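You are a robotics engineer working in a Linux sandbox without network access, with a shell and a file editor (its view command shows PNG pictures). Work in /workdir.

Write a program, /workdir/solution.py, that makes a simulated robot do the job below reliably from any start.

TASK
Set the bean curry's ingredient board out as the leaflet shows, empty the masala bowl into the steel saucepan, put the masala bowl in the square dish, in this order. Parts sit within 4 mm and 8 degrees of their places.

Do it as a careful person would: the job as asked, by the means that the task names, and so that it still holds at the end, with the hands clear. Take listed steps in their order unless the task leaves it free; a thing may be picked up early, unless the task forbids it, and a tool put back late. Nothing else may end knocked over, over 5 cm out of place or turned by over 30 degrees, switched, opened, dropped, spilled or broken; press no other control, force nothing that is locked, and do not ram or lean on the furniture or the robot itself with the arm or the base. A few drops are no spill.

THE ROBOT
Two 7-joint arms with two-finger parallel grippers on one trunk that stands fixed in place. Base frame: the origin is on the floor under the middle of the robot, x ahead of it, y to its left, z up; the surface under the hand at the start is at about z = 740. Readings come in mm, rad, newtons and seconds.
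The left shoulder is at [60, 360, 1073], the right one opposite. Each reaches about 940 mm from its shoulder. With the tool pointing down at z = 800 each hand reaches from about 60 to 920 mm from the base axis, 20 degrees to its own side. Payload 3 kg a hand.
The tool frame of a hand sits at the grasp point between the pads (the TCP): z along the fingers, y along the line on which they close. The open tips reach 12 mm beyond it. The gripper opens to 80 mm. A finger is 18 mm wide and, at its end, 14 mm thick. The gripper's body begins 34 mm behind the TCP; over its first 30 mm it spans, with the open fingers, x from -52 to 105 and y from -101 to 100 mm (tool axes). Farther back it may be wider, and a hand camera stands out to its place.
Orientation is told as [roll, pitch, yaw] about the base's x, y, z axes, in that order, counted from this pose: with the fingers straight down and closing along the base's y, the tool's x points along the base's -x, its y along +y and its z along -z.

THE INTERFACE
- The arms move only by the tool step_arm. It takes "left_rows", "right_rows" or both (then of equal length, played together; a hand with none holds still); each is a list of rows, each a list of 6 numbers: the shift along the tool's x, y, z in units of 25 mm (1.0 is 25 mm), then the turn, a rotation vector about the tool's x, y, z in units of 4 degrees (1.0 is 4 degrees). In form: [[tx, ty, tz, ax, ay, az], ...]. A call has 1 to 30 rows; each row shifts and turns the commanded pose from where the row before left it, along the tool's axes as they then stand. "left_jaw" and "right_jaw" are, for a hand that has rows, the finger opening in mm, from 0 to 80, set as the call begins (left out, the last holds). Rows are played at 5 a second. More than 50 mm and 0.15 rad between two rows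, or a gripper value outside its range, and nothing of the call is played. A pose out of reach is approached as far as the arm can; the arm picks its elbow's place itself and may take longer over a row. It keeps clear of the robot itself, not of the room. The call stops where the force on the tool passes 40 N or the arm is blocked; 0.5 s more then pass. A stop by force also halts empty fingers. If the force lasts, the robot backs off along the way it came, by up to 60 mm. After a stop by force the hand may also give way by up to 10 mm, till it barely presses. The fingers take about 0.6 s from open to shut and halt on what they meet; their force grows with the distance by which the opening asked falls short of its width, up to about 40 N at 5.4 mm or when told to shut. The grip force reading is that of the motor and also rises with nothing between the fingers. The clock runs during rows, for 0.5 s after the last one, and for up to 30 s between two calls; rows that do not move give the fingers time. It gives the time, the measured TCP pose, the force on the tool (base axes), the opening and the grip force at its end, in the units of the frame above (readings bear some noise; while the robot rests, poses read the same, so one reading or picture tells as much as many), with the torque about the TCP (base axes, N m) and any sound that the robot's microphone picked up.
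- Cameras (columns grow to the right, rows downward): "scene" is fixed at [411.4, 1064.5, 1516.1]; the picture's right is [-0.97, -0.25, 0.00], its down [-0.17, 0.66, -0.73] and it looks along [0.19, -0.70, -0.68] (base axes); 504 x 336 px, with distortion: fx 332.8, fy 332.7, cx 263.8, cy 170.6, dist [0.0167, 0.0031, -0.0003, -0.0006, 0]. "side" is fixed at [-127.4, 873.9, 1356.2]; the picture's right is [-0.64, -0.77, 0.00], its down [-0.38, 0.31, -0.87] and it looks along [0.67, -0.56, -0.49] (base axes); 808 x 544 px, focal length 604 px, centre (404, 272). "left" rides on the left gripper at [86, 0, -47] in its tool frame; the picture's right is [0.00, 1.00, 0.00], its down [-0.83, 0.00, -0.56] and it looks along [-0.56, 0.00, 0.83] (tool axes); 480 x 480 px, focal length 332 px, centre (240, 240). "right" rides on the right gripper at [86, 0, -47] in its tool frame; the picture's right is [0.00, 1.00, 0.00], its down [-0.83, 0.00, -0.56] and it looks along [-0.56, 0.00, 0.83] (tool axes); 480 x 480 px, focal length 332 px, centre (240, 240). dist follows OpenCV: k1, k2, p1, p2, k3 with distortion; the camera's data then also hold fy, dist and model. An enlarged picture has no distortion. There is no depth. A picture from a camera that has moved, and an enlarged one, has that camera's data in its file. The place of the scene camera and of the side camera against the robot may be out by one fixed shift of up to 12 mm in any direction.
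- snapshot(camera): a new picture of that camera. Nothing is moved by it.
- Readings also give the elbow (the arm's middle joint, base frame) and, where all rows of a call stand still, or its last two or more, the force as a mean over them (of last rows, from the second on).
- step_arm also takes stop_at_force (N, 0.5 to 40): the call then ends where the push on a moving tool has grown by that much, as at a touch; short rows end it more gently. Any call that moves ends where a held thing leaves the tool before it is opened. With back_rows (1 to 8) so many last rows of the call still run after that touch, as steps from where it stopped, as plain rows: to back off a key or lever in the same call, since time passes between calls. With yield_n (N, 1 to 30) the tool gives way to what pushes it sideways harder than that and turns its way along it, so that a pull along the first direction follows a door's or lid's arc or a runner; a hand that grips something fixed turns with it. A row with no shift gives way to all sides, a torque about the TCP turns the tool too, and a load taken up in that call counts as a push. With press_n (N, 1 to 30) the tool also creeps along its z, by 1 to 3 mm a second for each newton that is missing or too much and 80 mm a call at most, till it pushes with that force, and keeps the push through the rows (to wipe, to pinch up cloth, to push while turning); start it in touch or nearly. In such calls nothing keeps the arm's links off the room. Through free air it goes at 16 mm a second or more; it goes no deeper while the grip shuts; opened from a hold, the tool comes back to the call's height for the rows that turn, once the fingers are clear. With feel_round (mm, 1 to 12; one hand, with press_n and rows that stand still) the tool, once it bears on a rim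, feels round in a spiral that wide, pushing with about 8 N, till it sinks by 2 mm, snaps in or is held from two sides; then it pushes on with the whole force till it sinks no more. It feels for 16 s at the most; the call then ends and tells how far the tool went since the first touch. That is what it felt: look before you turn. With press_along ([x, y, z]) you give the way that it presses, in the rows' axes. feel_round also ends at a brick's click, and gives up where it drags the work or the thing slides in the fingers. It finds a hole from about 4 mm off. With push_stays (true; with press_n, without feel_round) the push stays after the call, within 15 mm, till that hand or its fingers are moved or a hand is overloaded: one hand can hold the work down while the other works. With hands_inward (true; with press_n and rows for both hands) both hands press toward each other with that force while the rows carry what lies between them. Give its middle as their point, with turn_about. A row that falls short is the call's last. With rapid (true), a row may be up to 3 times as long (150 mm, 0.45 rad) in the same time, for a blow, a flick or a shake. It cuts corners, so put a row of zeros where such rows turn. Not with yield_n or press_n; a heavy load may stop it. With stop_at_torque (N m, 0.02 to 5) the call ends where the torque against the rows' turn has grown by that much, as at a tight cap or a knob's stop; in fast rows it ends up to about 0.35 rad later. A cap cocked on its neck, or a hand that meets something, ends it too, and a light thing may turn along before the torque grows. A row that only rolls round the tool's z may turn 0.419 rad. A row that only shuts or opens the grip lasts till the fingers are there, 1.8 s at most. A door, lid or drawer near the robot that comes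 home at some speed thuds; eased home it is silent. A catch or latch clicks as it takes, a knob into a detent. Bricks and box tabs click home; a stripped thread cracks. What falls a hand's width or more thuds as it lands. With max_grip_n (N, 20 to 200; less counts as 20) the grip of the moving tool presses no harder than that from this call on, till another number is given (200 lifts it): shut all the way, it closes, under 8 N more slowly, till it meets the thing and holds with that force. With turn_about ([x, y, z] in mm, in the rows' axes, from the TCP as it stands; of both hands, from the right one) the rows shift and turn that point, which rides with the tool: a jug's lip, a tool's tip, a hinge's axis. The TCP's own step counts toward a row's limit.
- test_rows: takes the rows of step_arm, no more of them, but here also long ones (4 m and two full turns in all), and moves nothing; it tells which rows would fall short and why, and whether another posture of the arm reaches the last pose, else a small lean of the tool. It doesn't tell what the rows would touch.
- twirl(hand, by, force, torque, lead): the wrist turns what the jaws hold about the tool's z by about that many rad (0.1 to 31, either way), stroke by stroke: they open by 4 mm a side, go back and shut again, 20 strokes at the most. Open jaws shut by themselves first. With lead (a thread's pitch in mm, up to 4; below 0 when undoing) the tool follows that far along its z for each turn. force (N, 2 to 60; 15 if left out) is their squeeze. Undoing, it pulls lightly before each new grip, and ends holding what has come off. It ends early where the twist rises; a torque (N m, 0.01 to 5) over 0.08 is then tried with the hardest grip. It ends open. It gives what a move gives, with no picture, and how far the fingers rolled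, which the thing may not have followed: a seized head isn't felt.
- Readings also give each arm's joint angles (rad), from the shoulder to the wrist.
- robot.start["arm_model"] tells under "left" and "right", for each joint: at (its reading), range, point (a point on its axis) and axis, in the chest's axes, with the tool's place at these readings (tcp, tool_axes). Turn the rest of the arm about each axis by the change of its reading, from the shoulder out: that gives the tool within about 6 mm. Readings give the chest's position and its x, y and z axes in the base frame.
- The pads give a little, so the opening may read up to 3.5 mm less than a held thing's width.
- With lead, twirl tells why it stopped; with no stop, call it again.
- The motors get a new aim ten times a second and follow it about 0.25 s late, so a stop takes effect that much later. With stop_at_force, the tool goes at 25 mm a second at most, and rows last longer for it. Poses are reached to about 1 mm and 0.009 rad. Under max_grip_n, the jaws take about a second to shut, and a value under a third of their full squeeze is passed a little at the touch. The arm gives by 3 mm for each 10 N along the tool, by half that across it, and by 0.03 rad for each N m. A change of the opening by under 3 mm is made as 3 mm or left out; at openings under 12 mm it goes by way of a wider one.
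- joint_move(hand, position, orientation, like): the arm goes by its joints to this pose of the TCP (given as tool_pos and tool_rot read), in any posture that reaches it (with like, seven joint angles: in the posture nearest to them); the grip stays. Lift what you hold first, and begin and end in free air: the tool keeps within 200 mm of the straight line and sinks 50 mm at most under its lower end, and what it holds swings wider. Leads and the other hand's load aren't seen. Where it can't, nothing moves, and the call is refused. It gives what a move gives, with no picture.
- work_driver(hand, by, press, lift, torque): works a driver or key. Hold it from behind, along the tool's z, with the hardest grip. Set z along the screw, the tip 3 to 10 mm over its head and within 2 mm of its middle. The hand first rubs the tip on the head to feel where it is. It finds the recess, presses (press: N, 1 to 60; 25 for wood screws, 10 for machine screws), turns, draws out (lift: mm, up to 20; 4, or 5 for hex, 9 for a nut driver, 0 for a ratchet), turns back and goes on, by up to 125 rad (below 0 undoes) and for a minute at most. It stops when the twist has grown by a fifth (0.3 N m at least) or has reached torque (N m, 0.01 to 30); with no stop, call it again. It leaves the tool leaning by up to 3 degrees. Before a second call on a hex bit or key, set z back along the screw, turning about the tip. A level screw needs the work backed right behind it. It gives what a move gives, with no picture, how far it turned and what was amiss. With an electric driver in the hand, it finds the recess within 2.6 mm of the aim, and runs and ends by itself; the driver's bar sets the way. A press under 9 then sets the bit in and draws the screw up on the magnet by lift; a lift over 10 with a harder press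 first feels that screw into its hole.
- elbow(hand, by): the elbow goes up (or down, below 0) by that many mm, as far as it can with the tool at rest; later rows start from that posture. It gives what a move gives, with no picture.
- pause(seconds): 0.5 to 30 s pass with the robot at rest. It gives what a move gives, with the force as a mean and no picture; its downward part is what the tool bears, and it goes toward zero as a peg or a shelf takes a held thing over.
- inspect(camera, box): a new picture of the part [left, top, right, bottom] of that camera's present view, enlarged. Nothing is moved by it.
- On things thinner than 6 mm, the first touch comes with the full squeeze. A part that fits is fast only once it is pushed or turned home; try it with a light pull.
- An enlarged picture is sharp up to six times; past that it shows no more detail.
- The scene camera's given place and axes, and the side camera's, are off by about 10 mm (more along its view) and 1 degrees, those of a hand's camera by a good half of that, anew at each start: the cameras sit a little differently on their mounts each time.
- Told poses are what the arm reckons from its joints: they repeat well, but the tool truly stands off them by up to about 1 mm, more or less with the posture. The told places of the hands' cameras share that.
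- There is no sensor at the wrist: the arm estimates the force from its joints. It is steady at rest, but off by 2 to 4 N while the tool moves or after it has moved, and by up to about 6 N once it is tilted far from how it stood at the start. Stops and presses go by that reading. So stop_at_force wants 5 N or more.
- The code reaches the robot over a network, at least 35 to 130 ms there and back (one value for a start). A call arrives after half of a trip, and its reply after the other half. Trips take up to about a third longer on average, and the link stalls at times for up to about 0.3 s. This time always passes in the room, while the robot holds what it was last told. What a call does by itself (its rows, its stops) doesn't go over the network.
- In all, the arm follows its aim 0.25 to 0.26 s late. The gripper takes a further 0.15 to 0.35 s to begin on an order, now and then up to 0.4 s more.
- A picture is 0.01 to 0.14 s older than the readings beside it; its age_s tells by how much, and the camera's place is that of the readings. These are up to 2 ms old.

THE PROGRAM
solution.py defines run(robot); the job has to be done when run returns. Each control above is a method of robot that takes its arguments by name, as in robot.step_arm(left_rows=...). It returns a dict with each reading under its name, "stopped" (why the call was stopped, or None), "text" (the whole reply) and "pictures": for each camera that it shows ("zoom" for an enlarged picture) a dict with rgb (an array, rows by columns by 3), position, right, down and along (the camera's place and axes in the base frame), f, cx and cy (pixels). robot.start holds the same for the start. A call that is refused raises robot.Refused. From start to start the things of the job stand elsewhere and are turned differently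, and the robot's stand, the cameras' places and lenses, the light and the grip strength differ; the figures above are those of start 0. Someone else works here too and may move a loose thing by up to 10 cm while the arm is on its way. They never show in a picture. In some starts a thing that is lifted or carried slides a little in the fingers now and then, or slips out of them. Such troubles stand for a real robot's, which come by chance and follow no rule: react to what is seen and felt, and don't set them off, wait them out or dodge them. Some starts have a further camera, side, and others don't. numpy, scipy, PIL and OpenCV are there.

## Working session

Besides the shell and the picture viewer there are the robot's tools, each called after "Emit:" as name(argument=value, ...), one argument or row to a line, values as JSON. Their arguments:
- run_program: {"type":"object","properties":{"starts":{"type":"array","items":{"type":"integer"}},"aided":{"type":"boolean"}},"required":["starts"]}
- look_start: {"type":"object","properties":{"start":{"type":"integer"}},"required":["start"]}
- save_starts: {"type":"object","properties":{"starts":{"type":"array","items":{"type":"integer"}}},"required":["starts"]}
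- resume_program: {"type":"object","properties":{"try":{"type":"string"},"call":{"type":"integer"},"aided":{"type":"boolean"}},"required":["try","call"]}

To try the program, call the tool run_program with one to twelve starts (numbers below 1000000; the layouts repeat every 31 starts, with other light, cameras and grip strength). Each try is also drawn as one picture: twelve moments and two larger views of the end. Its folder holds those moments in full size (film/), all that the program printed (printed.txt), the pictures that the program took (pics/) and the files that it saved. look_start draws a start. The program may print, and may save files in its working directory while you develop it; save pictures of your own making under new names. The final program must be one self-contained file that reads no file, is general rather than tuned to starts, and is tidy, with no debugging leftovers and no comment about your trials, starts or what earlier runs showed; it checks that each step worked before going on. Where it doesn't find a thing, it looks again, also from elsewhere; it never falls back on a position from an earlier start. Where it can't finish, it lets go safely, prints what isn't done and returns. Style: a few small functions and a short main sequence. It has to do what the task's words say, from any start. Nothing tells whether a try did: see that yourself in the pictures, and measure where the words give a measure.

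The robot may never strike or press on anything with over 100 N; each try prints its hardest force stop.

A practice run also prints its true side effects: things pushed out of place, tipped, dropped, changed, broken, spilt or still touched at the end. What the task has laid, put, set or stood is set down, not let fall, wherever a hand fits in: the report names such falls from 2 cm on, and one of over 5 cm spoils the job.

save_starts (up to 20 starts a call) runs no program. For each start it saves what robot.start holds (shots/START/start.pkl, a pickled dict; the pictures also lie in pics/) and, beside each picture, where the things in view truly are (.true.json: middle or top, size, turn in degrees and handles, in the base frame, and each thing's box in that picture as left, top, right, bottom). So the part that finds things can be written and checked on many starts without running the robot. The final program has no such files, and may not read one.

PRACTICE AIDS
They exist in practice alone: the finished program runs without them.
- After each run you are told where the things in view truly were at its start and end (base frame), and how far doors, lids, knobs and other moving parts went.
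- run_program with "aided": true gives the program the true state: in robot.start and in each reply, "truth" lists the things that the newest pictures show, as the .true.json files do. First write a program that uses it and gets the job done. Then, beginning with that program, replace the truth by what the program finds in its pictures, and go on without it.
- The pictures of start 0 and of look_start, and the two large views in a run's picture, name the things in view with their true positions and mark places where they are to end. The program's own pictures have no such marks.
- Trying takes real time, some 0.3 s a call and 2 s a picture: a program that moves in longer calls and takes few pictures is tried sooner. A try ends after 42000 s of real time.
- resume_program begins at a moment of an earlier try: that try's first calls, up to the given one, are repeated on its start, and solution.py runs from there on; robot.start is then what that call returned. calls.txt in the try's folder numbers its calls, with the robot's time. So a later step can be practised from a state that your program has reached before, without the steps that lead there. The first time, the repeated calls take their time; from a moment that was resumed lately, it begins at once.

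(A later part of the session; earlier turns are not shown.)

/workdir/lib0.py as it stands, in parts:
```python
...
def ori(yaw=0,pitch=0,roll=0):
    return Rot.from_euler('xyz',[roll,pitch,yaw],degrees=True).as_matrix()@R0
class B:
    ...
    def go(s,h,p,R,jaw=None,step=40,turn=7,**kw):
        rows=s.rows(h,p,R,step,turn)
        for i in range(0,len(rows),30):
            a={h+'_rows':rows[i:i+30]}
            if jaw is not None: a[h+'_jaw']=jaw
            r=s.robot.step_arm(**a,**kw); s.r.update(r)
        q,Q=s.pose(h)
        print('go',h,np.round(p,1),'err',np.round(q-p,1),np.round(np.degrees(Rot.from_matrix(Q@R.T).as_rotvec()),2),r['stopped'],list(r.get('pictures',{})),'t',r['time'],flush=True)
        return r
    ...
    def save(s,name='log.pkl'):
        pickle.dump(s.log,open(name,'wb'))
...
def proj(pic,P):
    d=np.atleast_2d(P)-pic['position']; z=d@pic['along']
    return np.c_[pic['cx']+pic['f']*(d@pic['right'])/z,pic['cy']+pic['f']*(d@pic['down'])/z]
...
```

Emit:
run_program(
  starts=[0],
  aided=true,
)

```text
start 0: the program ran to its end; ended at 100 s after 106 calls; force stops 0; side effects: none; picture: runs/005_start0/film.png
truly, at the start (base frame, mm): ingredient board middle [568.0, 249.0, 749.0], turned -94.0 degrees; curry spoon middle [417.0, 578.0, 747.0], turned 94.0 degrees; oil cruet middle [758.0, 377.0, 797.0], turned -7.0 degrees; pepper grinder middle [775.0, 276.0, 795.0], turned -3.0 degrees; salt cellar middle [790.0, 546.0, 776.0], turned -102.0 degrees; tomato jug middle [797.0, 142.0, 778.0], turned -179.0 degrees; chickpea pot middle [508.0, 506.0, 765.0], turned -135.0 degrees; butter bean pot middle [542.0, 609.0, 765.0], turned -118.0 degrees; baked bean pot middle [648.0, 618.0, 765.0], turned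 -63.0 degrees; chilli dish middle [757.0, 471.0, 755.0], turned 178.0 degrees; masala bowl middle [654.0, -31.0, 757.0], turned 20.0 degrees; steel saucepan middle [733.0, -226.0, 795.0], turned -19.0 degrees; saucer top [477.0, -164.0, 744.0], turned -99.0 degrees
truly, at the end (base frame, mm): ingredient board middle [568.0, 249.0, 749.0], turned -94.0 degrees; curry spoon middle [417.0, 578.0, 747.0], turned 94.0 degrees; oil cruet middle [758.0, 377.0, 797.0], turned -7.0 degrees; pepper grinder middle [775.0, 276.0, 795.0], turned -3.0 degrees; salt cellar middle [790.0, 546.0, 776.0], turned -102.0 degrees; tomato jug middle [797.0, 142.0, 778.0], turned -179.0 degrees; chickpea pot middle [508.0, 506.0, 765.0], turned -135.0 degrees; butter bean pot middle [542.0, 609.0, 765.0], turned -118.0 degrees; baked bean pot middle [648.0, 618.0, 765.0], turned -63.0 degrees; chilli dish middle [757.0, 471.0, 755.0], turned 178.0 degrees; masala bowl middle [654.0, -31.0, 757.0], turned 20.0 degrees; steel saucepan middle [733.0, -226.0, 795.0], turned -19.0 degrees; saucer top [477.0, -164.0, 744.0], turned -99.0 degrees; square dish middle [477.0, -164.0, 746.0], turned -99.0 degrees; cork mat middle [680.0, -178.0, 744.0], turned -98.0 degrees
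.2] [ 0.35 -0.21  0.09] None [] t 21.0
go left [ 545.8  287.5 1020.8] err [ 0.   0.2 -0.1] [-0.38  0.23 -0.  ] None [] t 23.9
go left [ 583.2  290.8 1020.8] err [0.5 0.4 0.1] [ 0.25  0.14 -0.06] None [] t 26.2
go left [ 545.8  210.5 1020.8] err [-0.6 -0.7 -0.4] [ 0.14 -0.08  0.28] None [] t 31.8
go left [553.2 249.  935.8] err [ 0.2 -0.5 -0.1] [-0.28  0.13 -0.44] None [] t 34.3
go left [246.1 578.  925.1] err [ 64.2 -68.    2.1] [-0.13  7.39  0.25] None [] t 39.2
go left [408.5 574.9 964.2] err [ 0.  -0.7  0.2] [ 0. -0. -0.] None [] t 41.1
go left [587.1 377.  975.1] err [-0.1 -0.9  0.7] [ 0.16 -0.11 -0.11] None [] t 43.3
go left [ 749.5  373.9 1014.2] err [-0.2  0.6  0.4] [-0.25 -0.1   0.04] None [] t 45.8
go left [604.1 276.  973.1] err [ 0.1 -0.3 -0.3] [ 0.11  0.12 -0.08] None [] t 48.2
go left [ 766.5  272.9 1012.2] err [-1.  -1.5  2.1] [ 0.39 -0.29  0.01] None [] t 50.5
go left [619.1 546.  954.1] err [-0.4  1.6 -3.7] [-0.48  0.12 -0.06] None [] t 52.9
go left [781.5 542.9 993.2] err [-26.4   0.8  -6.6] [ 1.38 -6.19 -2.72] None [] t 54.9
go left [626.1 142.  956.1] err [-0.7 -0.3  0.7] [ 0.11 -0.11  0.04] None [] t 57.8
go left [788.5 138.9 995.2] err [-17.8   0.5  -3.8] [ 0.43 -4.51 -2.25] None [] t 60.2
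go left [337.1 506.  943.1] err [-1.   0.5  0.9] [-0.27  0.   -0.1 ] None [] t 64.3
go left [499.5 502.9 982.2] err [ 1.4 -0.7 -0. ] [0.37 0.56 0.08] None [] t 66.4
go left [371.1 609.  943.1] err [-0.1  0.  -1. ] [ 0.11 -0.23 -0.13] None [] t 68.5
go left [533.5 605.9 982.2] err [0.3 1.  0.4] [-0.39 -0.03  0.36] None [] t 70.7
go left [477.1 618.  943.1] err [-0.4  0.3 -0.6] [ 0.22  0.   -0.09] None [] t 72.8
go left [639.5 614.9 982.2] err [ 0.3 -0.3  0.6] [ 0.05  0.32 -0.06] None [] t 74.9
go left [586.1 471.  933.1] err [-0.1  0.3 -0.4] [-0.11 -0.51  0.13] None [] t 77.1
go left [748.5 467.9 972.2] err [ 0.2 -0.9 -0.6] [-0.1   0.27 -0.18] None [] t 79.7
go left [ 400  600 1100] err [-0.2  0.3  0.2] [ 0.   -0.23  0.29] None [] t 82.6
go right [483.1 -31.  935.1] err [ 0.7 -1.   0.6] [ 0.    0.   -0.23] None [] t 86.1
go right [645.5 -34.1 974.2] err [-0.3  1.8  0.1] [ 0.19 -0.06  0.22] None [] t 89.0
go right [ 562.1 -226.   973.1] err [ 0.2 -0.1  0.1] [-0.   -0.11 -0.11] None [] t 91.4
go right [ 724.5 -229.1 1012.2] err [-0.4  0.5 -1.1] [ 0.    0.3  -0.16] None [] t 93.7
go right [ 306.1 -164.   922.1] err [ 0.7 -2.3 -1.8] [-0.27 -0.4  -0.1 ] None [] t 98.0
go right [ 468.5 -167.1  961.2] err [-0.4  2.   0.6] [-0.14  0.37  0.28] None [] t 100.1
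```

```bash
cd /workdir; cat > util.py <<'E'
import pickle,cv2,numpy as np,json
def load(run,name='log.pkl'):
    import glob
    d=glob.glob(f'/workdir/runs/{int(run):03d}_*')[0]
    return pickle.load(open(d+'/'+name,'rb'))
def sheet(ims,cols,name,size=None):
    ims=[cv2.resize(i,size,interpolation=cv2.INTER_AREA) if size else i for i in ims]
    while len(ims)%cols: ims.append(ims[0]*0)
    cv2.imwrite('/workdir/v/'+name+'.png',np.vstack([np.hstack(ims[i:i+cols]) for i in range(0,len(ims),cols)])[:,:,::-1])
E
python3 - <<'E'
from util import *
L=load(5)
sheet([l['pic']['rgb'] for l in L if l['tag'] in('hand','fing')][:8],4,'hand',(500,336))
sheet([l['pic']['rgb'][::-1,::-1] for l in L if l['tag'].startswith('zoom')],6,'objs',(330,330))
E
```

```text
(no output)
```

View /workdir/v/hand.png

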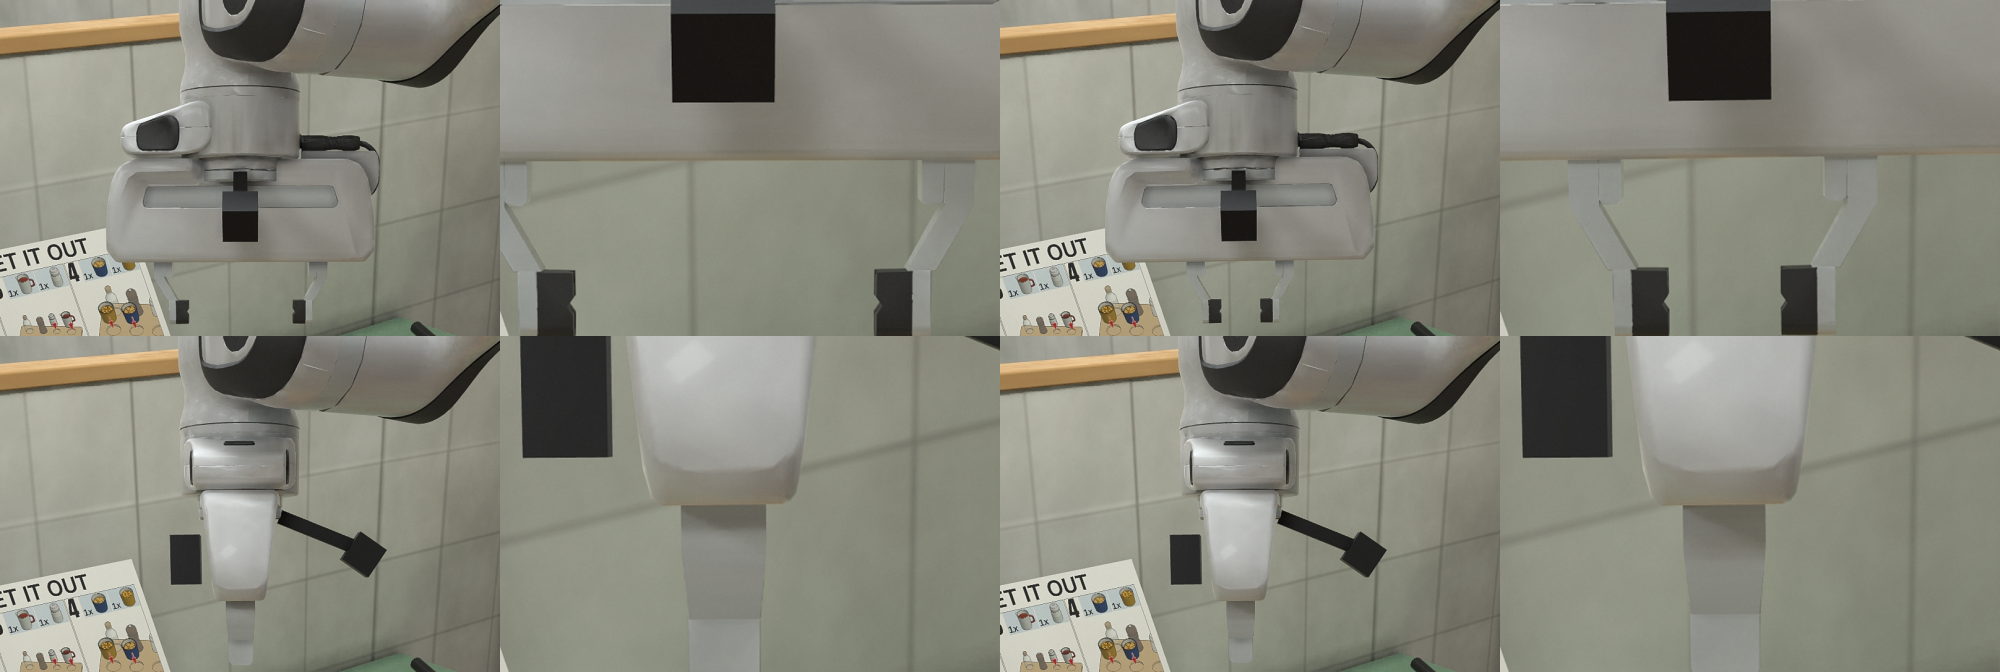

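View /workdir/v/objs.png

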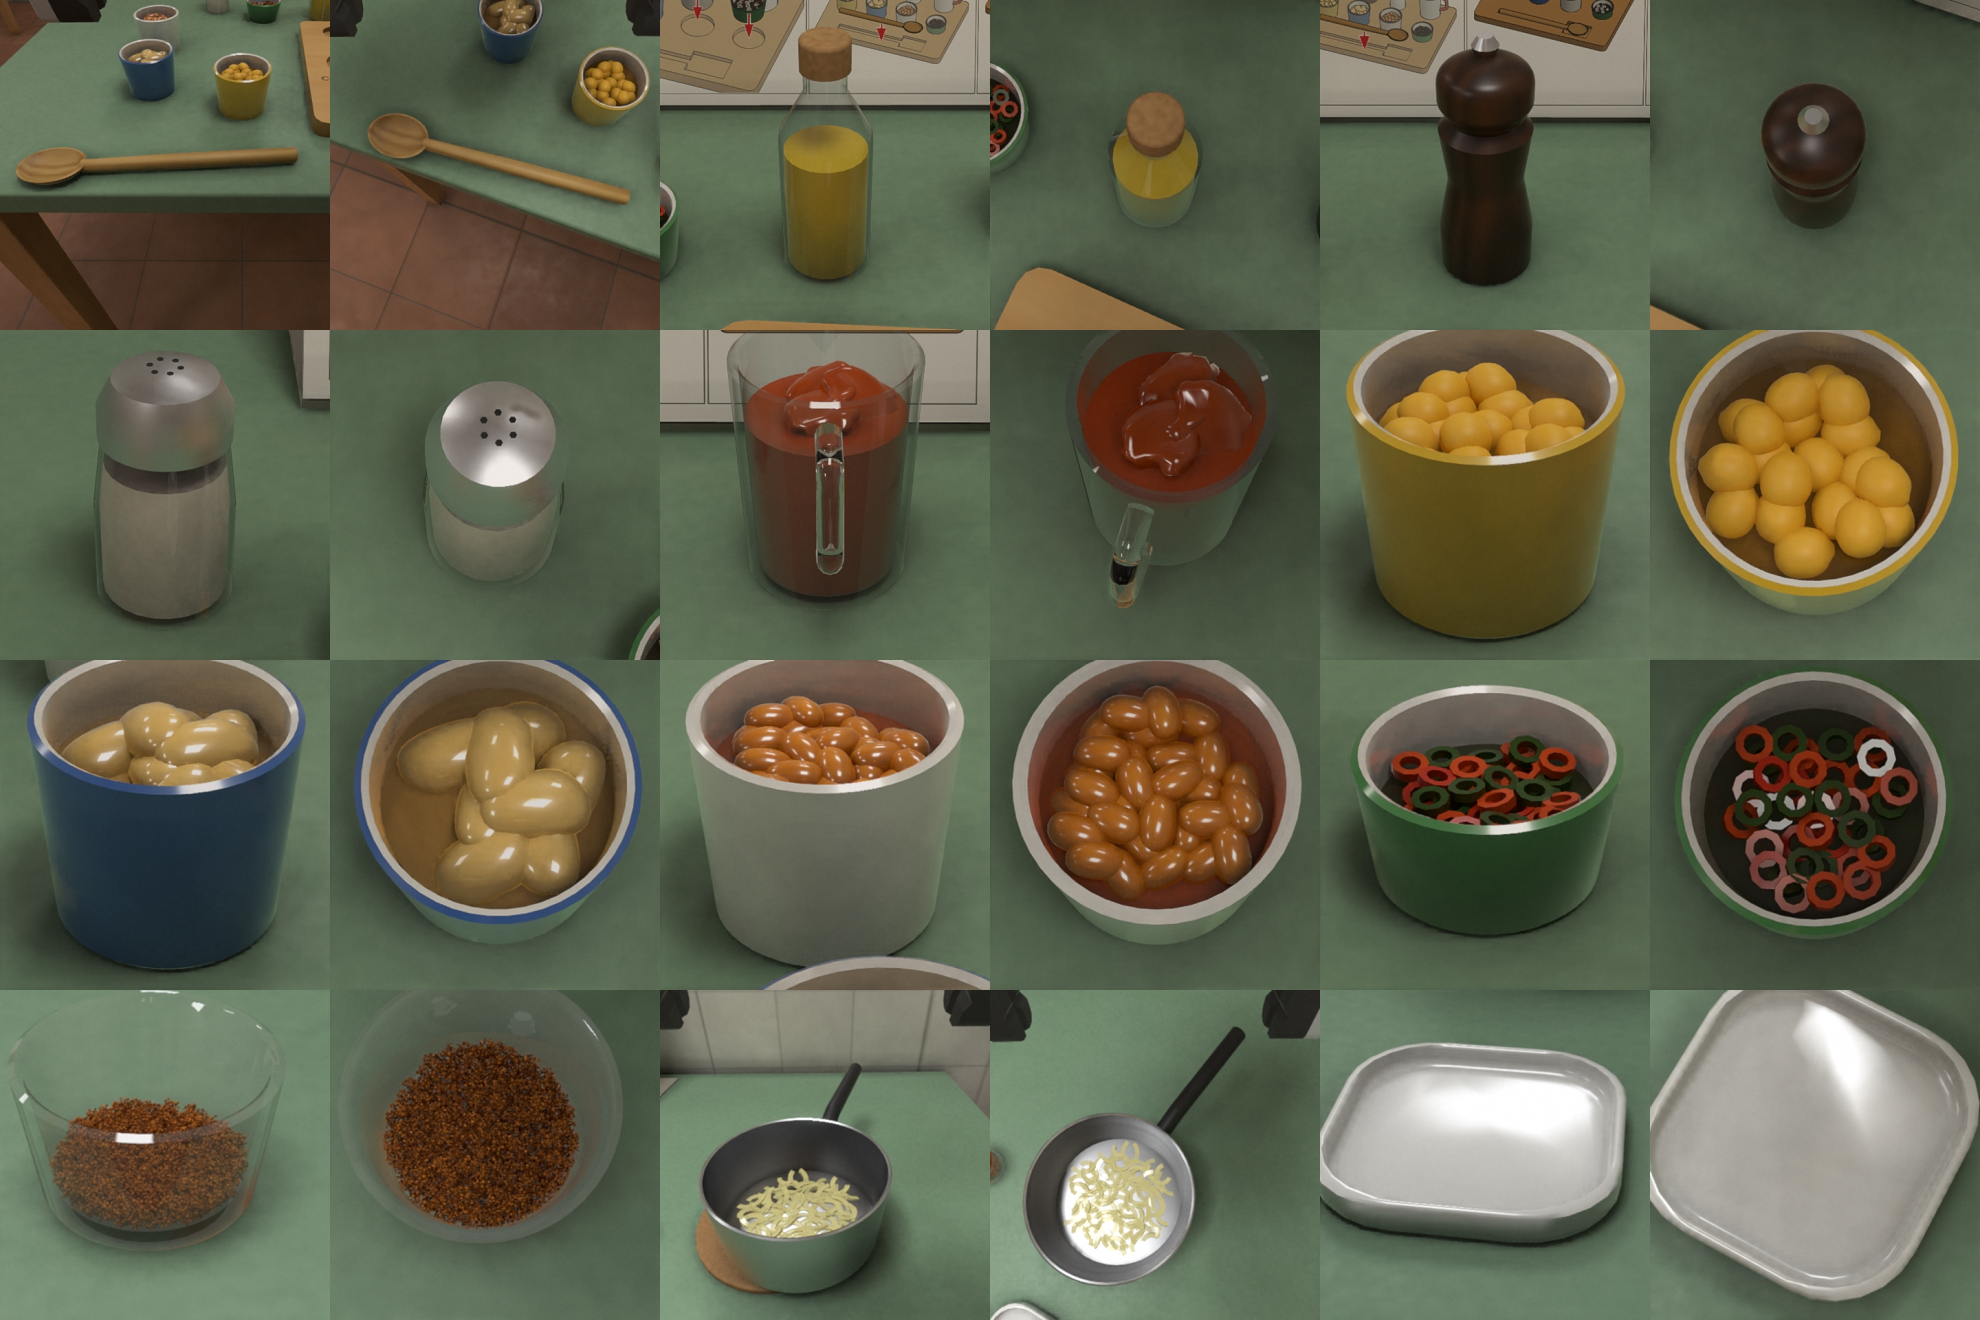

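```bash
cd /workdir; python3 - <<'E'
from util import *
from lib0 import *
L=load(5)
def rect(pic,c,yaw,z,w,h,s):
    X,Y=np.meshgrid(np.arange(-w,w,s),np.arange(h,-h,-s))
    a=np.radians(yaw)
    P=np.c_[c[0]+X.ravel()*np.cos(a)-Y.ravel()*np.sin(a),c[1]+X.ravel()*np.sin(a)+Y.ravel()*np.cos(a),X.ravel()*0+z]
    u=proj(pic,P).reshape(*X.shape,2).astype(np.float32)-0.5
    return cv2.remap(pic['rgb'],u[...,0],u[...,1],cv2.INTER_LINEAR)
Z=[rect(l['pic'],(568,249),-94,758,200,140,0.25) for l in L if l['tag']=='boardz']
out=np.zeros_like(Z[0])
for z in Z:
    m=cv2.erode((z.sum(2)>0).astype(np.uint8),np.ones((5,5)))>0; out[m]=z[m]
for x in range(-200,201,20): 
    cv2.line(out,((x+200)*4,0),((x+200)*4,12),(255,255,0)); cv2.putText(out,str(x),((x+200)*4-12,26),0,0.45,(255,255,0))
for y in range(-140,141,20): 
    cv2.line(out,(0,(140-y)*4),(12,(140-y)*4),(255,255,0)); cv2.putText(out,str(y),(14,(140-y)*4+4),0,0.45,(255,255,0))
sheet([out],1,'board')
sheet([l['pic']['rgb'] for l in L if l['tag']=='board'],6,'boardv',(320,320))
E
```

```text
(no output)
```

View /workdir/v/board.png

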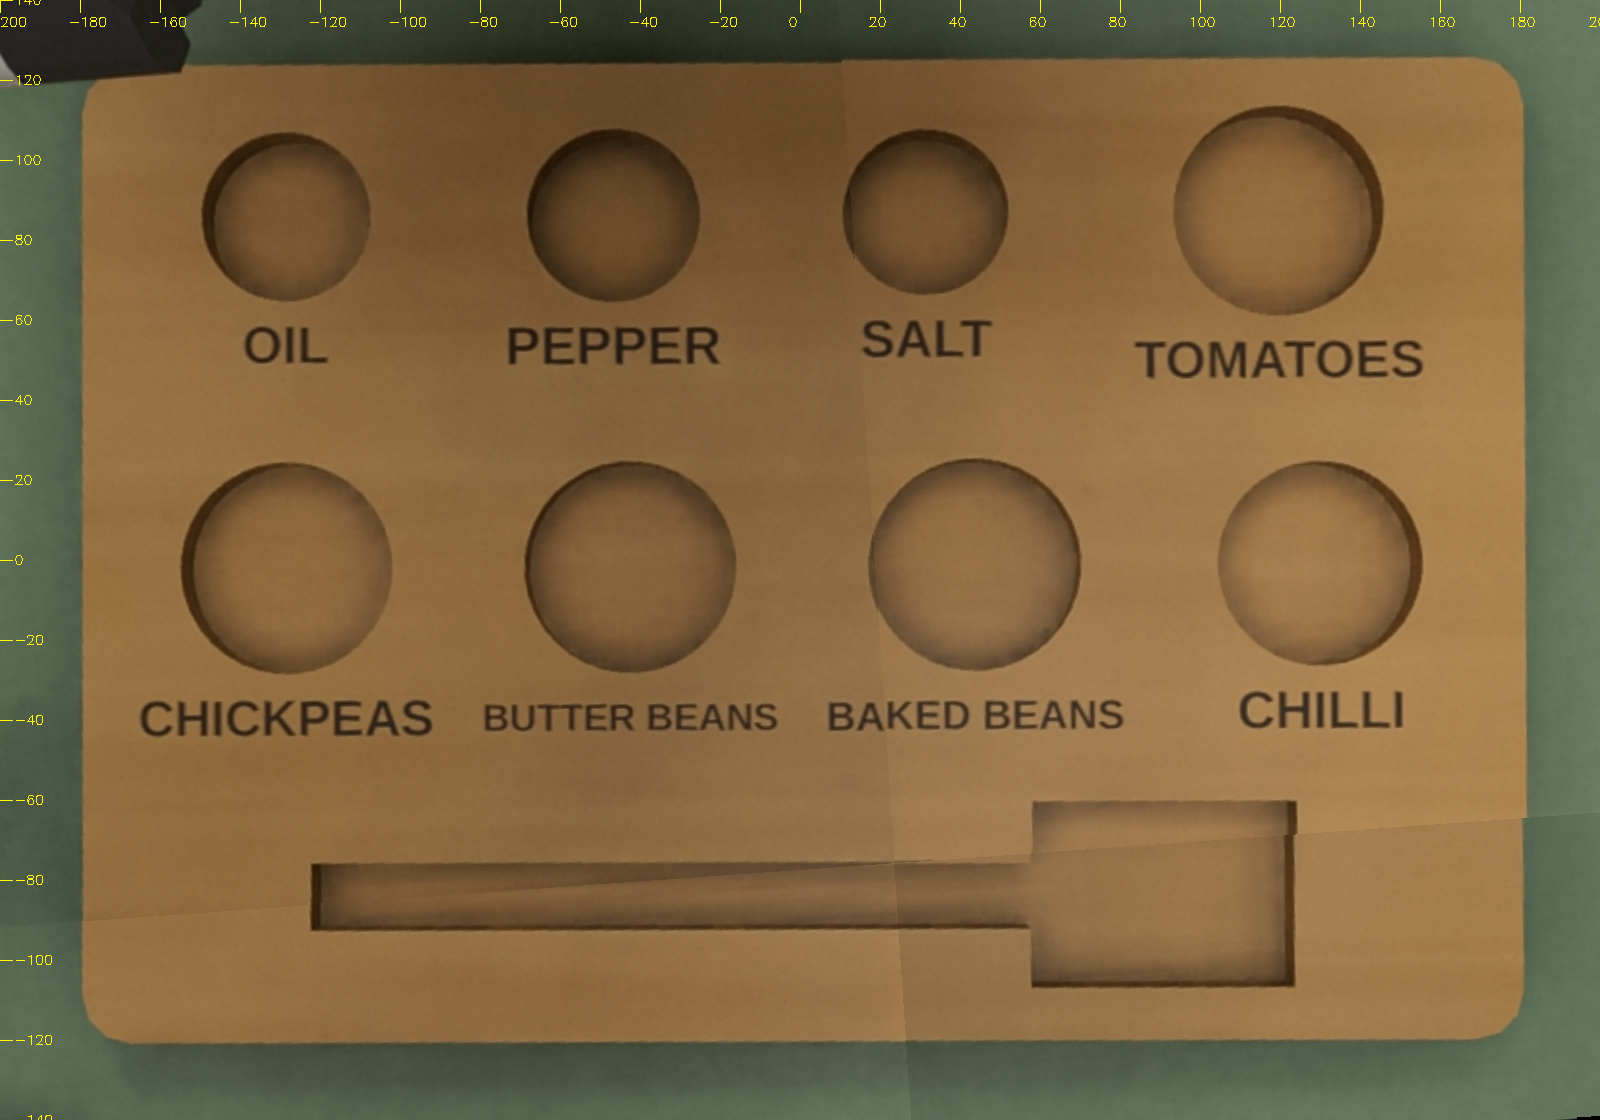

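View /workdir/v/boardv.png

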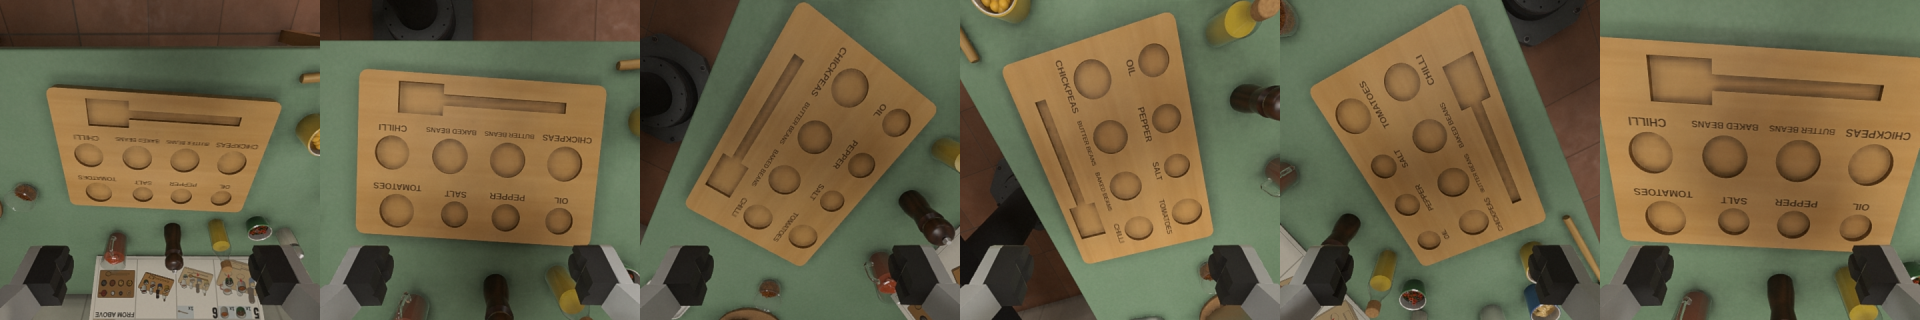

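```bash
cd /workdir; cat >> util.py <<'E'
def proj(pic,P):
    d=np.atleast_2d(P)-pic['position']; z=d@pic['along']
    return np.c_[pic['cx']+pic['f']*(d@pic['right'])/z,pic['cy']+pic['f']*(d@pic['down'])/z]
def rect(pic,c,yaw,z,w,h,s):
    X,Y=np.meshgrid(np.arange(-w,w,s),np.arange(h,-h,-s))
    a=np.radians(yaw)
    P=np.c_[c[0]+X.ravel()*np.cos(a)-Y.ravel()*np.sin(a),c[1]+X.ravel()*np.sin(a)+Y.ravel()*np.cos(a),X.ravel()*0+z]
    u=proj(pic,P).reshape(*X.shape,2).astype(np.float32)-0.5
    return cv2.remap(pic['rgb'],u[...,0],u[...,1],cv2.INTER_LINEAR)
def truth(s):
    seen={}
    for c in ['scene','side','left','right']:
        try:
            for a in json.load(open(f'/workdir/shots/{s}/pics/000_{c}.true.json'))['things']: seen[a['name']]=a
        except FileNotFoundError: pass
    return seen
def start(s): return pickle.load(open(f'/workdir/shots/{s}/start.pkl','rb'))
E
python3 - <<'E'
from util import *
ims=[]
for s in range(31):
    T=truth(s); P=start(s)['pictures']; b=T['ingredient board']
    a=rect(P['side'],b['centre'],b['yaw'],758,190,130,1.3)
    for c in('left','right'):
        z=rect(P[c],b['centre'],b['yaw'],758,190,130,1.3)
        m=cv2.erode((z.sum(2)>0).astype(np.uint8),np.ones((3,3)))>0; a[m]=z[m]
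    cv2.putText(a,str(s),(3,15),0,0.6,(255,255,0),2); ims.append(a)
sheet(ims,7,'boards')
for s in range(31):
    T=truth(s); b=T['ingredient board']; 
    print(s,b['yaw'],b['centre'][:2],'jug',T['tomato jug']['centre'][:2],T['tomato jug']['yaw'],'maxx',max(T[k]['centre'][0] for k in T if k not in('saucer','leaflet','steel saucepan'))-b['centre'][0], {c:(round(p['f']),p['rgb'].shape[1]) for c,p in start(s)['pictures'].items()})
E
```

```text
0 -94.0 [568.0, 249.0] jug [797.0, 142.0] -179.0 maxx 229.0 {'scene': (333, 504), 'right': (332, 480), 'left': (332, 480), 'side': (604, 808)}
1 92.0 [570.0, -6.0] jug [800.0, -134.0] -63.0 maxx 242.0 {'scene': (380, 504), 'right': (332, 480), 'left': (332, 480), 'side': (747, 808)}
2 -91.0 [594.0, 163.0] jug [788.0, 280.0] -135.0 maxx 201.0 {'scene': (340, 504), 'right': (332, 480), 'left': (332, 480), 'side': (747, 808)}
3 -90.0 [536.0, 10.0] jug [743.0, -43.0] -97.0 maxx 207.0 {'scene': (383, 504), 'right': (332, 480), 'left': (332, 480), 'side': (747, 808)}
4 -90.0 [586.0, 110.0] jug [776.0, 81.0] 7.0 maxx 232.0 {'scene': (263, 504), 'right': (332, 480), 'left': (332, 480), 'side': (747, 808)}
5 -89.0 [667.0, 63.0] jug [853.0, 52.0] 103.0 maxx 211.0 {'scene': (409, 504), 'right': (332, 480), 'left': (332, 480), 'side': (747, 808)}
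6 -90.0 [594.0, 151.0] jug [816.0, 294.0] 61.0 maxx 222.0 {'scene': (457, 504), 'right': (332, 480), 'left': (332, 480), 'side': (667, 808)}
7 -92.0 [544.0, -11.0] jug [737.0, -159.0] 94.0 maxx 257.0 {'scene': (272, 504), 'right': (332, 480), 'left': (332, 480), 'side': (689, 808)}
8 -89.0 [676.0, -61.0] jug [898.0, -89.0] -160.0 maxx 222.0 {'scene': (440, 504), 'right': (332, 480), 'left': (332, 480), 'side': (747, 808)}
9 -89.0 [625.0, 117.0] jug [850.0, 94.0] -50.0 maxx 251.0 {'scene': (255, 504), 'right': (332, 480), 'left': (332, 480), 'side': (629, 808)}
10 -89.0 [651.0, 149.0] jug [844.0, 116.0] -104.0 maxx 193.0 {'scene': (404, 504), 'right': (332, 480), 'left': (332, 480), 'side': (747, 808)}
11 -92.0 [599.0, 19.0] jug [826.0, -80.0] 11.0 maxx 227.0 {'scene': (379, 504), 'right': (332, 480), 'left': (332, 480), 'side': (653, 808)}
12 -95.0 [639.0, 10.0] jug [864.0, -137.0] -33.0 maxx 225.0 {'scene': (457, 504), 'right': (332, 480), 'left': (332, 480), 'side': (747, 808)}
13 -95.0 [516.0, 111.0] jug [751.0, -4.0] -35.0 maxx 235.0 {'scene': (373, 504), 'right': (332, 480), 'left': (332, 480), 'side': (747, 808)}
14 -91.0 [630.0, 120.0] jug [837.0, -45.0] -145.0 maxx 210.0 {'scene': (457, 504), 'right': (332, 480), 'left': (332, 480), 'side': (747, 808)}
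15 -90.0 [636.0, 60.0] jug [813.0, -18.0] -105.0 maxx 197.0 {'scene': (332, 504), 'right': (332, 480), 'left': (332, 480), 'side': (747, 808)}
16 -89.0 [646.0, 66.0] jug [824.0, 127.0] 87.0 maxx 214.0 {'scene': (266, 504), 'right': (332, 480), 'left': (332, 480), 'side': (747, 808)}
17 -92.0 [541.0, 5.0] jug [770.0, 71.0] 165.0 maxx 309.0 {'scene': (397, 504), 'right': (332, 480), 'left': (332, 480), 'side': (617, 808)}
18 -92.0 [516.0, 116.0] jug [745.0, 29.0] 7.0 maxx 229.0 {'scene': (336, 504), 'right': (332, 480), 'left': (332, 480), 'side': (747, 808)}
19 -87.0 [565.0, -61.0] jug [759.0, 30.0] -16.0 maxx 215.0 {'scene': (423, 504), 'right': (332, 480), 'left': (332, 480), 'side': (747, 808)}
20 -85.0 [543.0, 24.0] jug [761.0, -33.0] -64.0 maxx 267.0 {'scene': (345, 504), 'right': (332, 480), 'left': (332, 480), 'side': (747, 808)}
21 -90.0 [586.0, -40.0] jug [769.0, -94.0] -173.0 maxx 230.0 {'scene': (457, 504), 'right': (332, 480), 'left': (332, 480), 'side': (629, 808)}
22 -86.0 [559.0, -58.0] jug [769.0, -148.0] -59.0 maxx 210.0 {'scene': (322, 504), 'right': (332, 480), 'left': (332, 480), 'side': (692, 808)}
23 -83.0 [594.0, 50.0] jug [801.0, -29.0] -166.0 maxx 260.0 {'scene': (378, 504), 'right': (332, 480), 'left': (332, 480), 'side': (747, 808)}
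24 -92.0 [602.0, 101.0] jug [805.0, 92.0] 19.0 maxx 239.0 {'scene': (415, 504), 'right': (332, 480), 'left': (332, 480), 'side': (747, 808)}
25 -90.0 [586.0, 10.0] jug [793.0, 27.0] 2.0 maxx 228.0 {'scene': (352, 504), 'right': (332, 480), 'left': (332, 480), 'side': (624, 808)}
26 -90.0 [586.0, 66.0] jug [800.0, -61.0] 84.0 maxx 214.0 {'scene': (310, 504), 'right': (332, 480), 'left': (332, 480), 'side': (736, 808)}
27 -87.0 [541.0, 148.0] jug [773.0, 22.0] -14.0 maxx 265.0 {'scene': (323, 504), 'right': (332, 480), 'left': (332, 480), 'side': (747, 808)}
28 -89.0 [610.0, 66.0] jug [838.0, -13.0] 90.0 maxx 256.0 {'scene': (414, 504), 'right': (332, 480), 'left': (332, 480), 'side': (695, 808)}
29 -93.0 [545.0, 60.0] jug [828.0, -133.0] -106.0 maxx 283.0 {'scene': (400, 504), 'right': (332, 480), 'left': (332, 480), 'side': (747, 808)}
30 -90.0 [586.0, 110.0] jug [781.0, 141.0] 129.0 maxx 238.0 {'scene': (457, 504), 'right': (332, 480), 'left': (332, 480), 'side': (659, 808)}
```

View /workdir/v/boards.png

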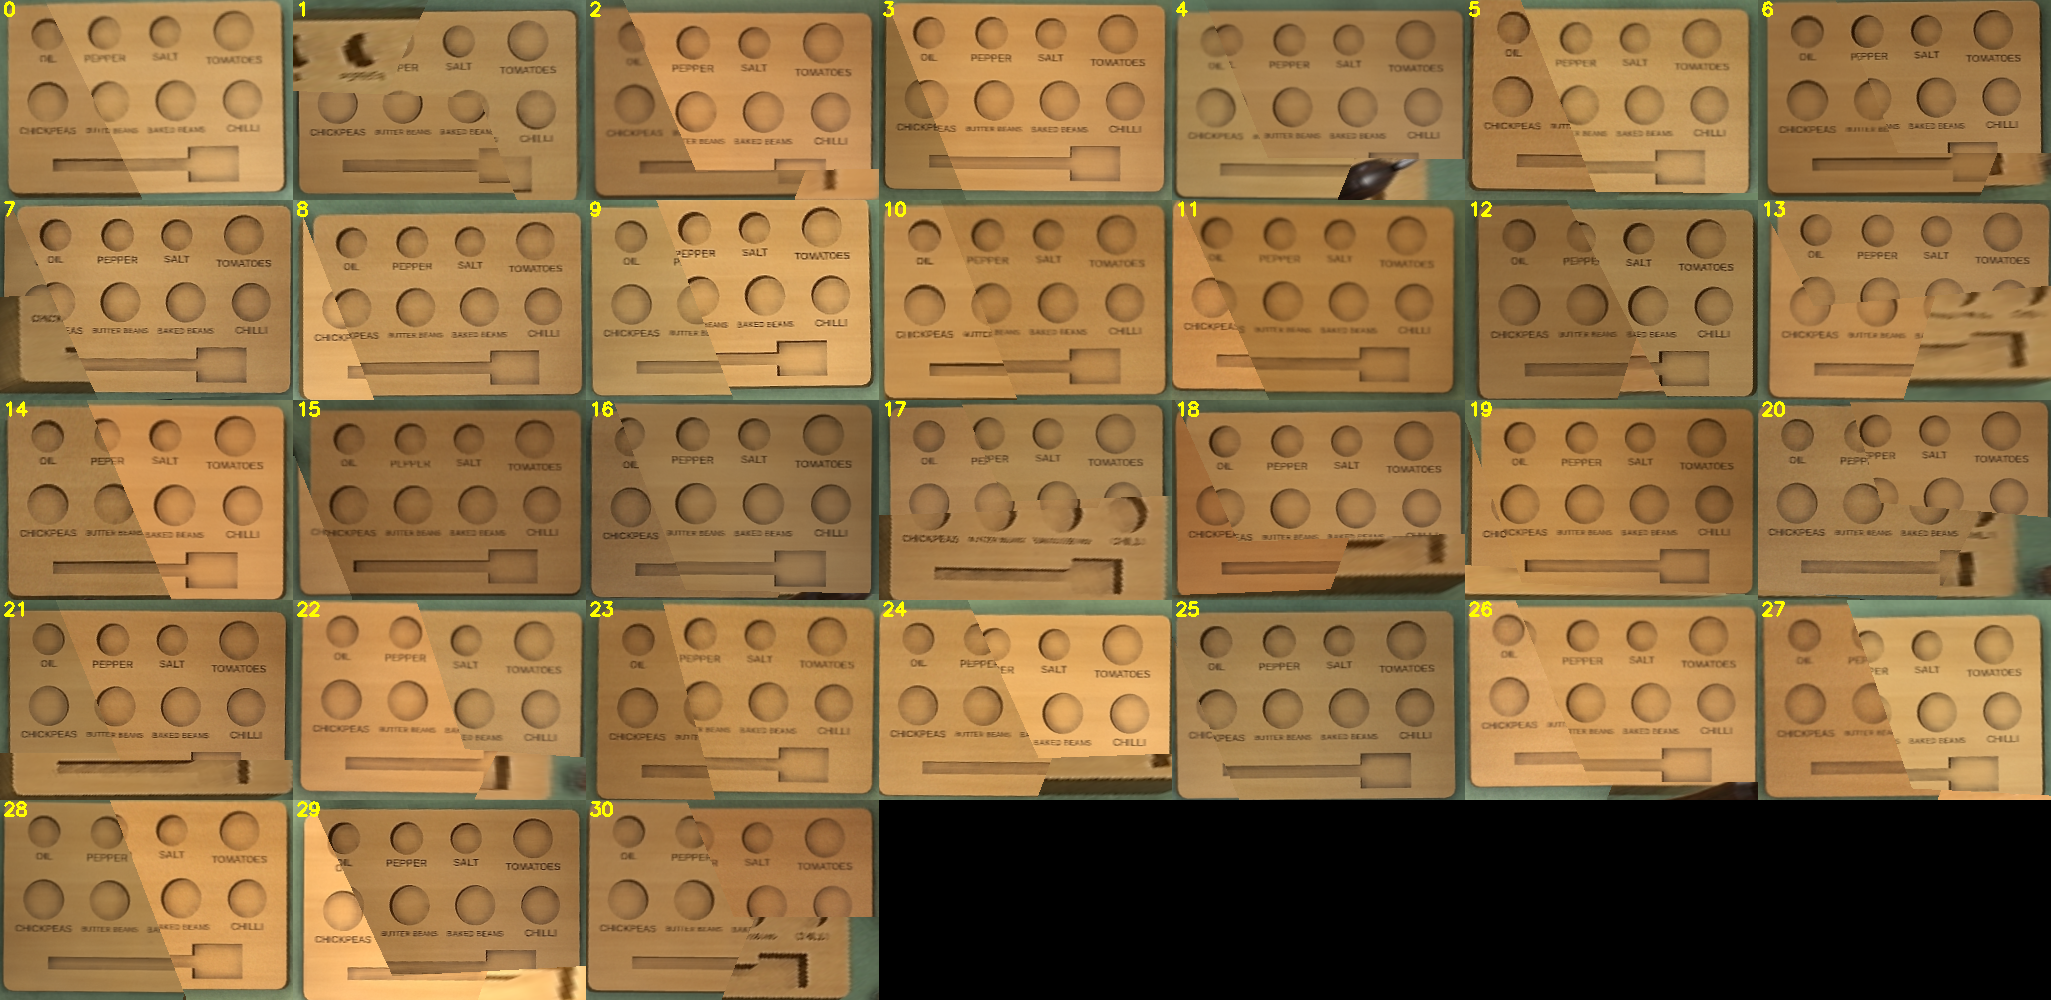

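```bash
cd /workdir
cat > vis0.py <<'E'
import numpy as np, cv2
from scipy.spatial.transform import Rotation as Rot
def turn_z(deg):
    c,s=np.cos(np.radians(deg)),np.sin(np.radians(deg))
    return np.array([[c,-s,0],[s,c,0],[0,0,1.]])
def ring(r,z,n=36,x=0,y=0):
    a=np.linspace(0,2*np.pi,n,endpoint=False)
    return np.c_[x+r*np.cos(a),y+r*np.sin(a),np.full(n,float(z))],np.c_[-np.sin(a),np.cos(a),np.zeros(n)]
def line(a,b,n):
    a,b=np.array(a,float),np.array(b,float)
    return a+np.outer((np.arange(n)+.5)/n,b-a),np.tile((b-a)/np.linalg.norm(b-a),(n,1))
def join(parts): return tuple(np.vstack(p) for p in zip(*parts))
class View:
    def __init__(s,pic,fix=np.zeros(6)):
        s.rgb=pic['rgb']; s.f=pic['f']; s.c=np.array([pic['cx'],pic['cy']])-.5
        s.p0=np.array(pic['position'],float); s.A0=Rot.from_matrix(np.c_[pic['right'],pic['down'],pic['along']]).as_matrix()
        s.log=cv2.GaussianBlur(np.log(s.rgb.astype(np.float32)+12),(0,0),0.9)
        s.correct(fix)
    def correct(s,fix):
        s.pos=s.p0+s.A0@fix[:3]; s.axes=s.A0@Rot.from_rotvec(fix[3:],degrees=True).as_matrix(); return s
    def project(s,P):
        c=(P-s.pos)@s.axes
        return c[...,:2]/np.maximum(c[...,2:],1)*s.f+s.c
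def sample(im,uv):
    uv=uv.astype(np.float32)
    return cv2.remap(im,uv[...,0],uv[...,1],cv2.INTER_LINEAR,borderMode=cv2.BORDER_REPLICATE)
E
cat > m_board.py <<'E'
from util import *; from vis0 import *
from scipy.optimize import least_squares
L=[l for l in load(5) if l['tag'] in('board','boardz')]
V=[View(l['pic']) for l in L]
g0=np.array([-129,84,21,-47,84,21.5,31,84,20.5,119,84,26.2,-129,-3,26.2,-43,-3,26.2,43,-3,26.2,129,-3,25.5, -122.5,57.5,122.5,-85,8.2,23])
def model(g):
    parts=[ring(g[3*i+2],0,48,g[3*i],g[3*i+1]) for i in range(8)]
    x0,x1,x2,y,w,W=g[24:]
    pts=[(x0,y-w),(x1,y-w),(x1,y-W),(x2,y-W),(x2,y+W),(x1,y+W),(x1,y+w),(x0,y+w)]
    for a,b,n in zip(pts,pts[1:]+pts[:1],[30,2,12,8,12,2,30,3]): parts.append(line((*a,0),(*b,0),n))
    for a,b in [((-165,122),(165,122)),((180,107),(180,-107)),((165,-122),(-165,-122)),((-180,-107),(-180,107))]: parts.append(line((*a,0),(*b,0),40))
    return join(parts)
def proj_all(x,tan=False):
    P,T=model(x[10:]); R=turn_z(x[3]); P=P@R.T+x[:3]; T=T@R.T
    out=[]
    for v in V:
        v.correct(x[4:10]); u=v.project(P)
        if tan:
            t=v.project(P+.1*T)-u; t/=np.linalg.norm(t,axis=1)[:,None]; out.append((u,np.c_[-t[:,1],t[:,0]]))
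        else: out.append(u)
    return out
x=np.r_[568,249,758,-94,np.zeros(6),g0]
for it,w in enumerate([8,6,4,3,2,2,2]):
    obs=[]
    for v,(u,n) in zip(V,proj_all(x,True)):
        ww=w*v.f/332; d=np.arange(-ww,ww+.01,.25)
        pr=sample(v.log[...,0].copy(),u[:,None]+d[None,:,None]*n[:,None]); g=np.gradient(pr,axis=1)*4
        k=g.argmax(1); s=g.max(1)
        ok=(s>0.03)&(k>0)&(k<len(d)-1)&(u>8).all(1)&(u<472).all(1)
        obs.append((u+d[k][:,None]*n,n,ok))
    def res(x):
        r=[((u-q)*n).sum(1)[ok]*332/v.f for v,u,(q,n,ok) in zip(V,proj_all(x),obs)]
        return np.r_[np.concatenate(r),(x[10:]-g0)*(10 if it<3 else .01)]
    o=least_squares(res,x,loss='cauchy',f_scale=.4,x_scale='jac'); x=o.x
    print(it,np.round(x[:10],2),len(o.fun),np.median(abs(o.fun)).round(3))
print(np.round(x[10:34].reshape(8,3),2),np.round(x[34:],2))
for v,u,(q,n,ok) in zip(V,proj_all(x),obs):
    r=((u-q)*n).sum(1)[ok]; A=n[ok]; m=abs(r)<2
    print(round(v.f),ok.sum(),np.median(abs(r)).round(2),np.linalg.lstsq(A[m],r[m],rcond=None)[0].round(2))
np.save('fix5_left.npy',x[4:10])
E
python3 m_board.py
```

```text
0 [ 5.6751e+02  2.4820e+02  7.5838e+02 -9.3630e+01 -6.1000e-01 -4.7100e+00
  1.6000e-01 -3.1000e-01  9.0000e-02 -1.8000e-01] 4838 0.262
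1 [ 5.6754e+02  2.4817e+02  7.5827e+02 -9.3610e+01 -6.6000e-01 -4.7900e+00
  2.7000e-01 -3.2000e-01  9.0000e-02 -2.0000e-01] 4854 0.253
2 [ 5.6752e+02  2.4817e+02  7.5833e+02 -9.3630e+01 -7.1000e-01 -4.7100e+00
  2.0000e-01 -3.1000e-01  1.0000e-01 -1.8000e-01] 4854 0.252
3 [ 5.6756e+02  2.4814e+02  7.5832e+02 -9.3590e+01 -6.9000e-01 -4.8100e+00
  2.6000e-01 -3.2000e-01  1.0000e-01 -2.2000e-01] 4853 0.25
4 [ 5.6757e+02  2.4816e+02  7.5836e+02 -9.3600e+01 -7.6000e-01 -4.7400e+00
  2.5000e-01 -3.1000e-01  1.1000e-01 -2.0000e-01] 4851 0.251
5 [ 5.6756e+02  2.4813e+02  7.5835e+02 -9.3610e+01 -6.1000e-01 -4.7400e+00
  2.3000e-01 -3.1000e-01  8.0000e-02 -2.0000e-01] 4851 0.252
6 [ 5.6758e+02  2.4815e+02  7.5834e+02 -9.3620e+01 -6.5000e-01 -4.7900e+00
  2.5000e-01 -3.2000e-01  9.0000e-02 -1.8000e-01] 4851 0.251
[[-128.78   83.7    21.05]
 [ -47.01   83.75   21.55]
 [  30.84   83.85   20.57]
 [ 118.72   83.9    26.09]
 [-128.75   -4.22   26.35]
 [ -43.     -4.15   26.34]
 [  42.8    -4.06   26.38]
 [ 128.66   -4.01   25.39]] [-122.63   56.84  122.53  -85.96    8.17   22.93]
332 638 0.26 [-0.32  0.21]
332 642 0.45 [0.57 0.1 ]
665 258 1.01 [-1.    0.97]
665 228 0.58 [-0.36  0.76]
665 265 0.53 [ 0.35 -0.8 ]
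665 265 0.23 [ 0.17 -0.1 ]
332 640 0.26 [-0.   -0.07]
332 643 0.24 [-0.12 -0.14]
332 643 0.24 [ 0.08 -0.23]
332 599 0.24 [-0.05 -0.02]
```

```bash
cd /workdir; python3 - <<'E'
from util import *
np.set_printoptions(suppress=True,precision=4)
L=[l for l in load(5) if l['tag'] in('board','boardz')]
for l in L[1:6]: p=l['pic']; print(p['position'],p['along'],p['right'],p['age_s'],p['f'],p['cx'],p['cy'],l['r']['left_tool_pos'],l['r']['left_tool_rot'])
for s in range(31):
    P=start(s)['pictures']
    if any('dist' in P[c] for c in('left','right')) or P['left']['f']!=332.5: print(s,P['left'].keys(),P['left']['f'])
E
cat lib0.py > solution.py; cat >> solution.py <<'E'
def run(robot):
    b=B(robot)
    def show(t):
        print(t,b.r['time'],b.r['left_tool_pos'],b.r['left_tool_rot'],b.r['left_force'])
    for tgt,R in [([600,300,950],ori(0,0)),([700,100,850],ori(-40,-20)),([500,400,900],ori(-150,10))]:
        b.go('left',tgt,R)
        for i in range(4):
            b.r.update(robot.pause(seconds=0.5)); show('pause')
        b.r.update(robot.step_arm(left_rows=[[0]*6])); show('zero')
        b.r.update(robot.step_arm(left_rows=[[0]*6])); show('zero')
        for i in range(3):
            b.go('left',tgt,R); b.r.update(robot.pause(seconds=1)); show('corr')
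        for i in range(3):
            b.r.update(robot.step_arm(left_rows=[[0.02,0,0,0,0,0]])); show('half mm')
E
```

```text
[ 543.6  248.4 1087.5] [ 0.0759  0.0043 -0.9971] [-0.0007  1.      0.0043] 0.09 332.5 240.0 240.0 [595.0, 249.5, 1003.6] [0.007, 0.52, 0.005]
[ 543.4  248.5 1087. ] [ 0.0755  0.0049 -0.9971] [-0.001   1.      0.0048] 0.113 665.1 440.0 320.0 [595.0, 249.5, 1003.6] [0.007, 0.52, 0.005]
[ 543.1  248.6 1087.3] [ 0.0763  0.0049 -0.9971] [-0.0011  1.      0.0048] 0.117 665.1 40.0 320.0 [595.0, 249.5, 1003.6] [0.007, 0.52, 0.005]
[ 543.2  248.6 1087.8] [ 0.0776  0.0048 -0.997 ] [-0.0011  1.      0.0047] 0.096 665.1 440.0 160.0 [595.0, 249.5, 1003.6] [0.007, 0.52, 0.005]
[ 543.2  248.5 1087.7] [ 0.0777  0.0048 -0.997 ] [-0.0011  1.      0.0047] 0.086 665.1 40.0 160.0 [595.0, 249.5, 1003.6] [0.007, 0.52, 0.005]
```

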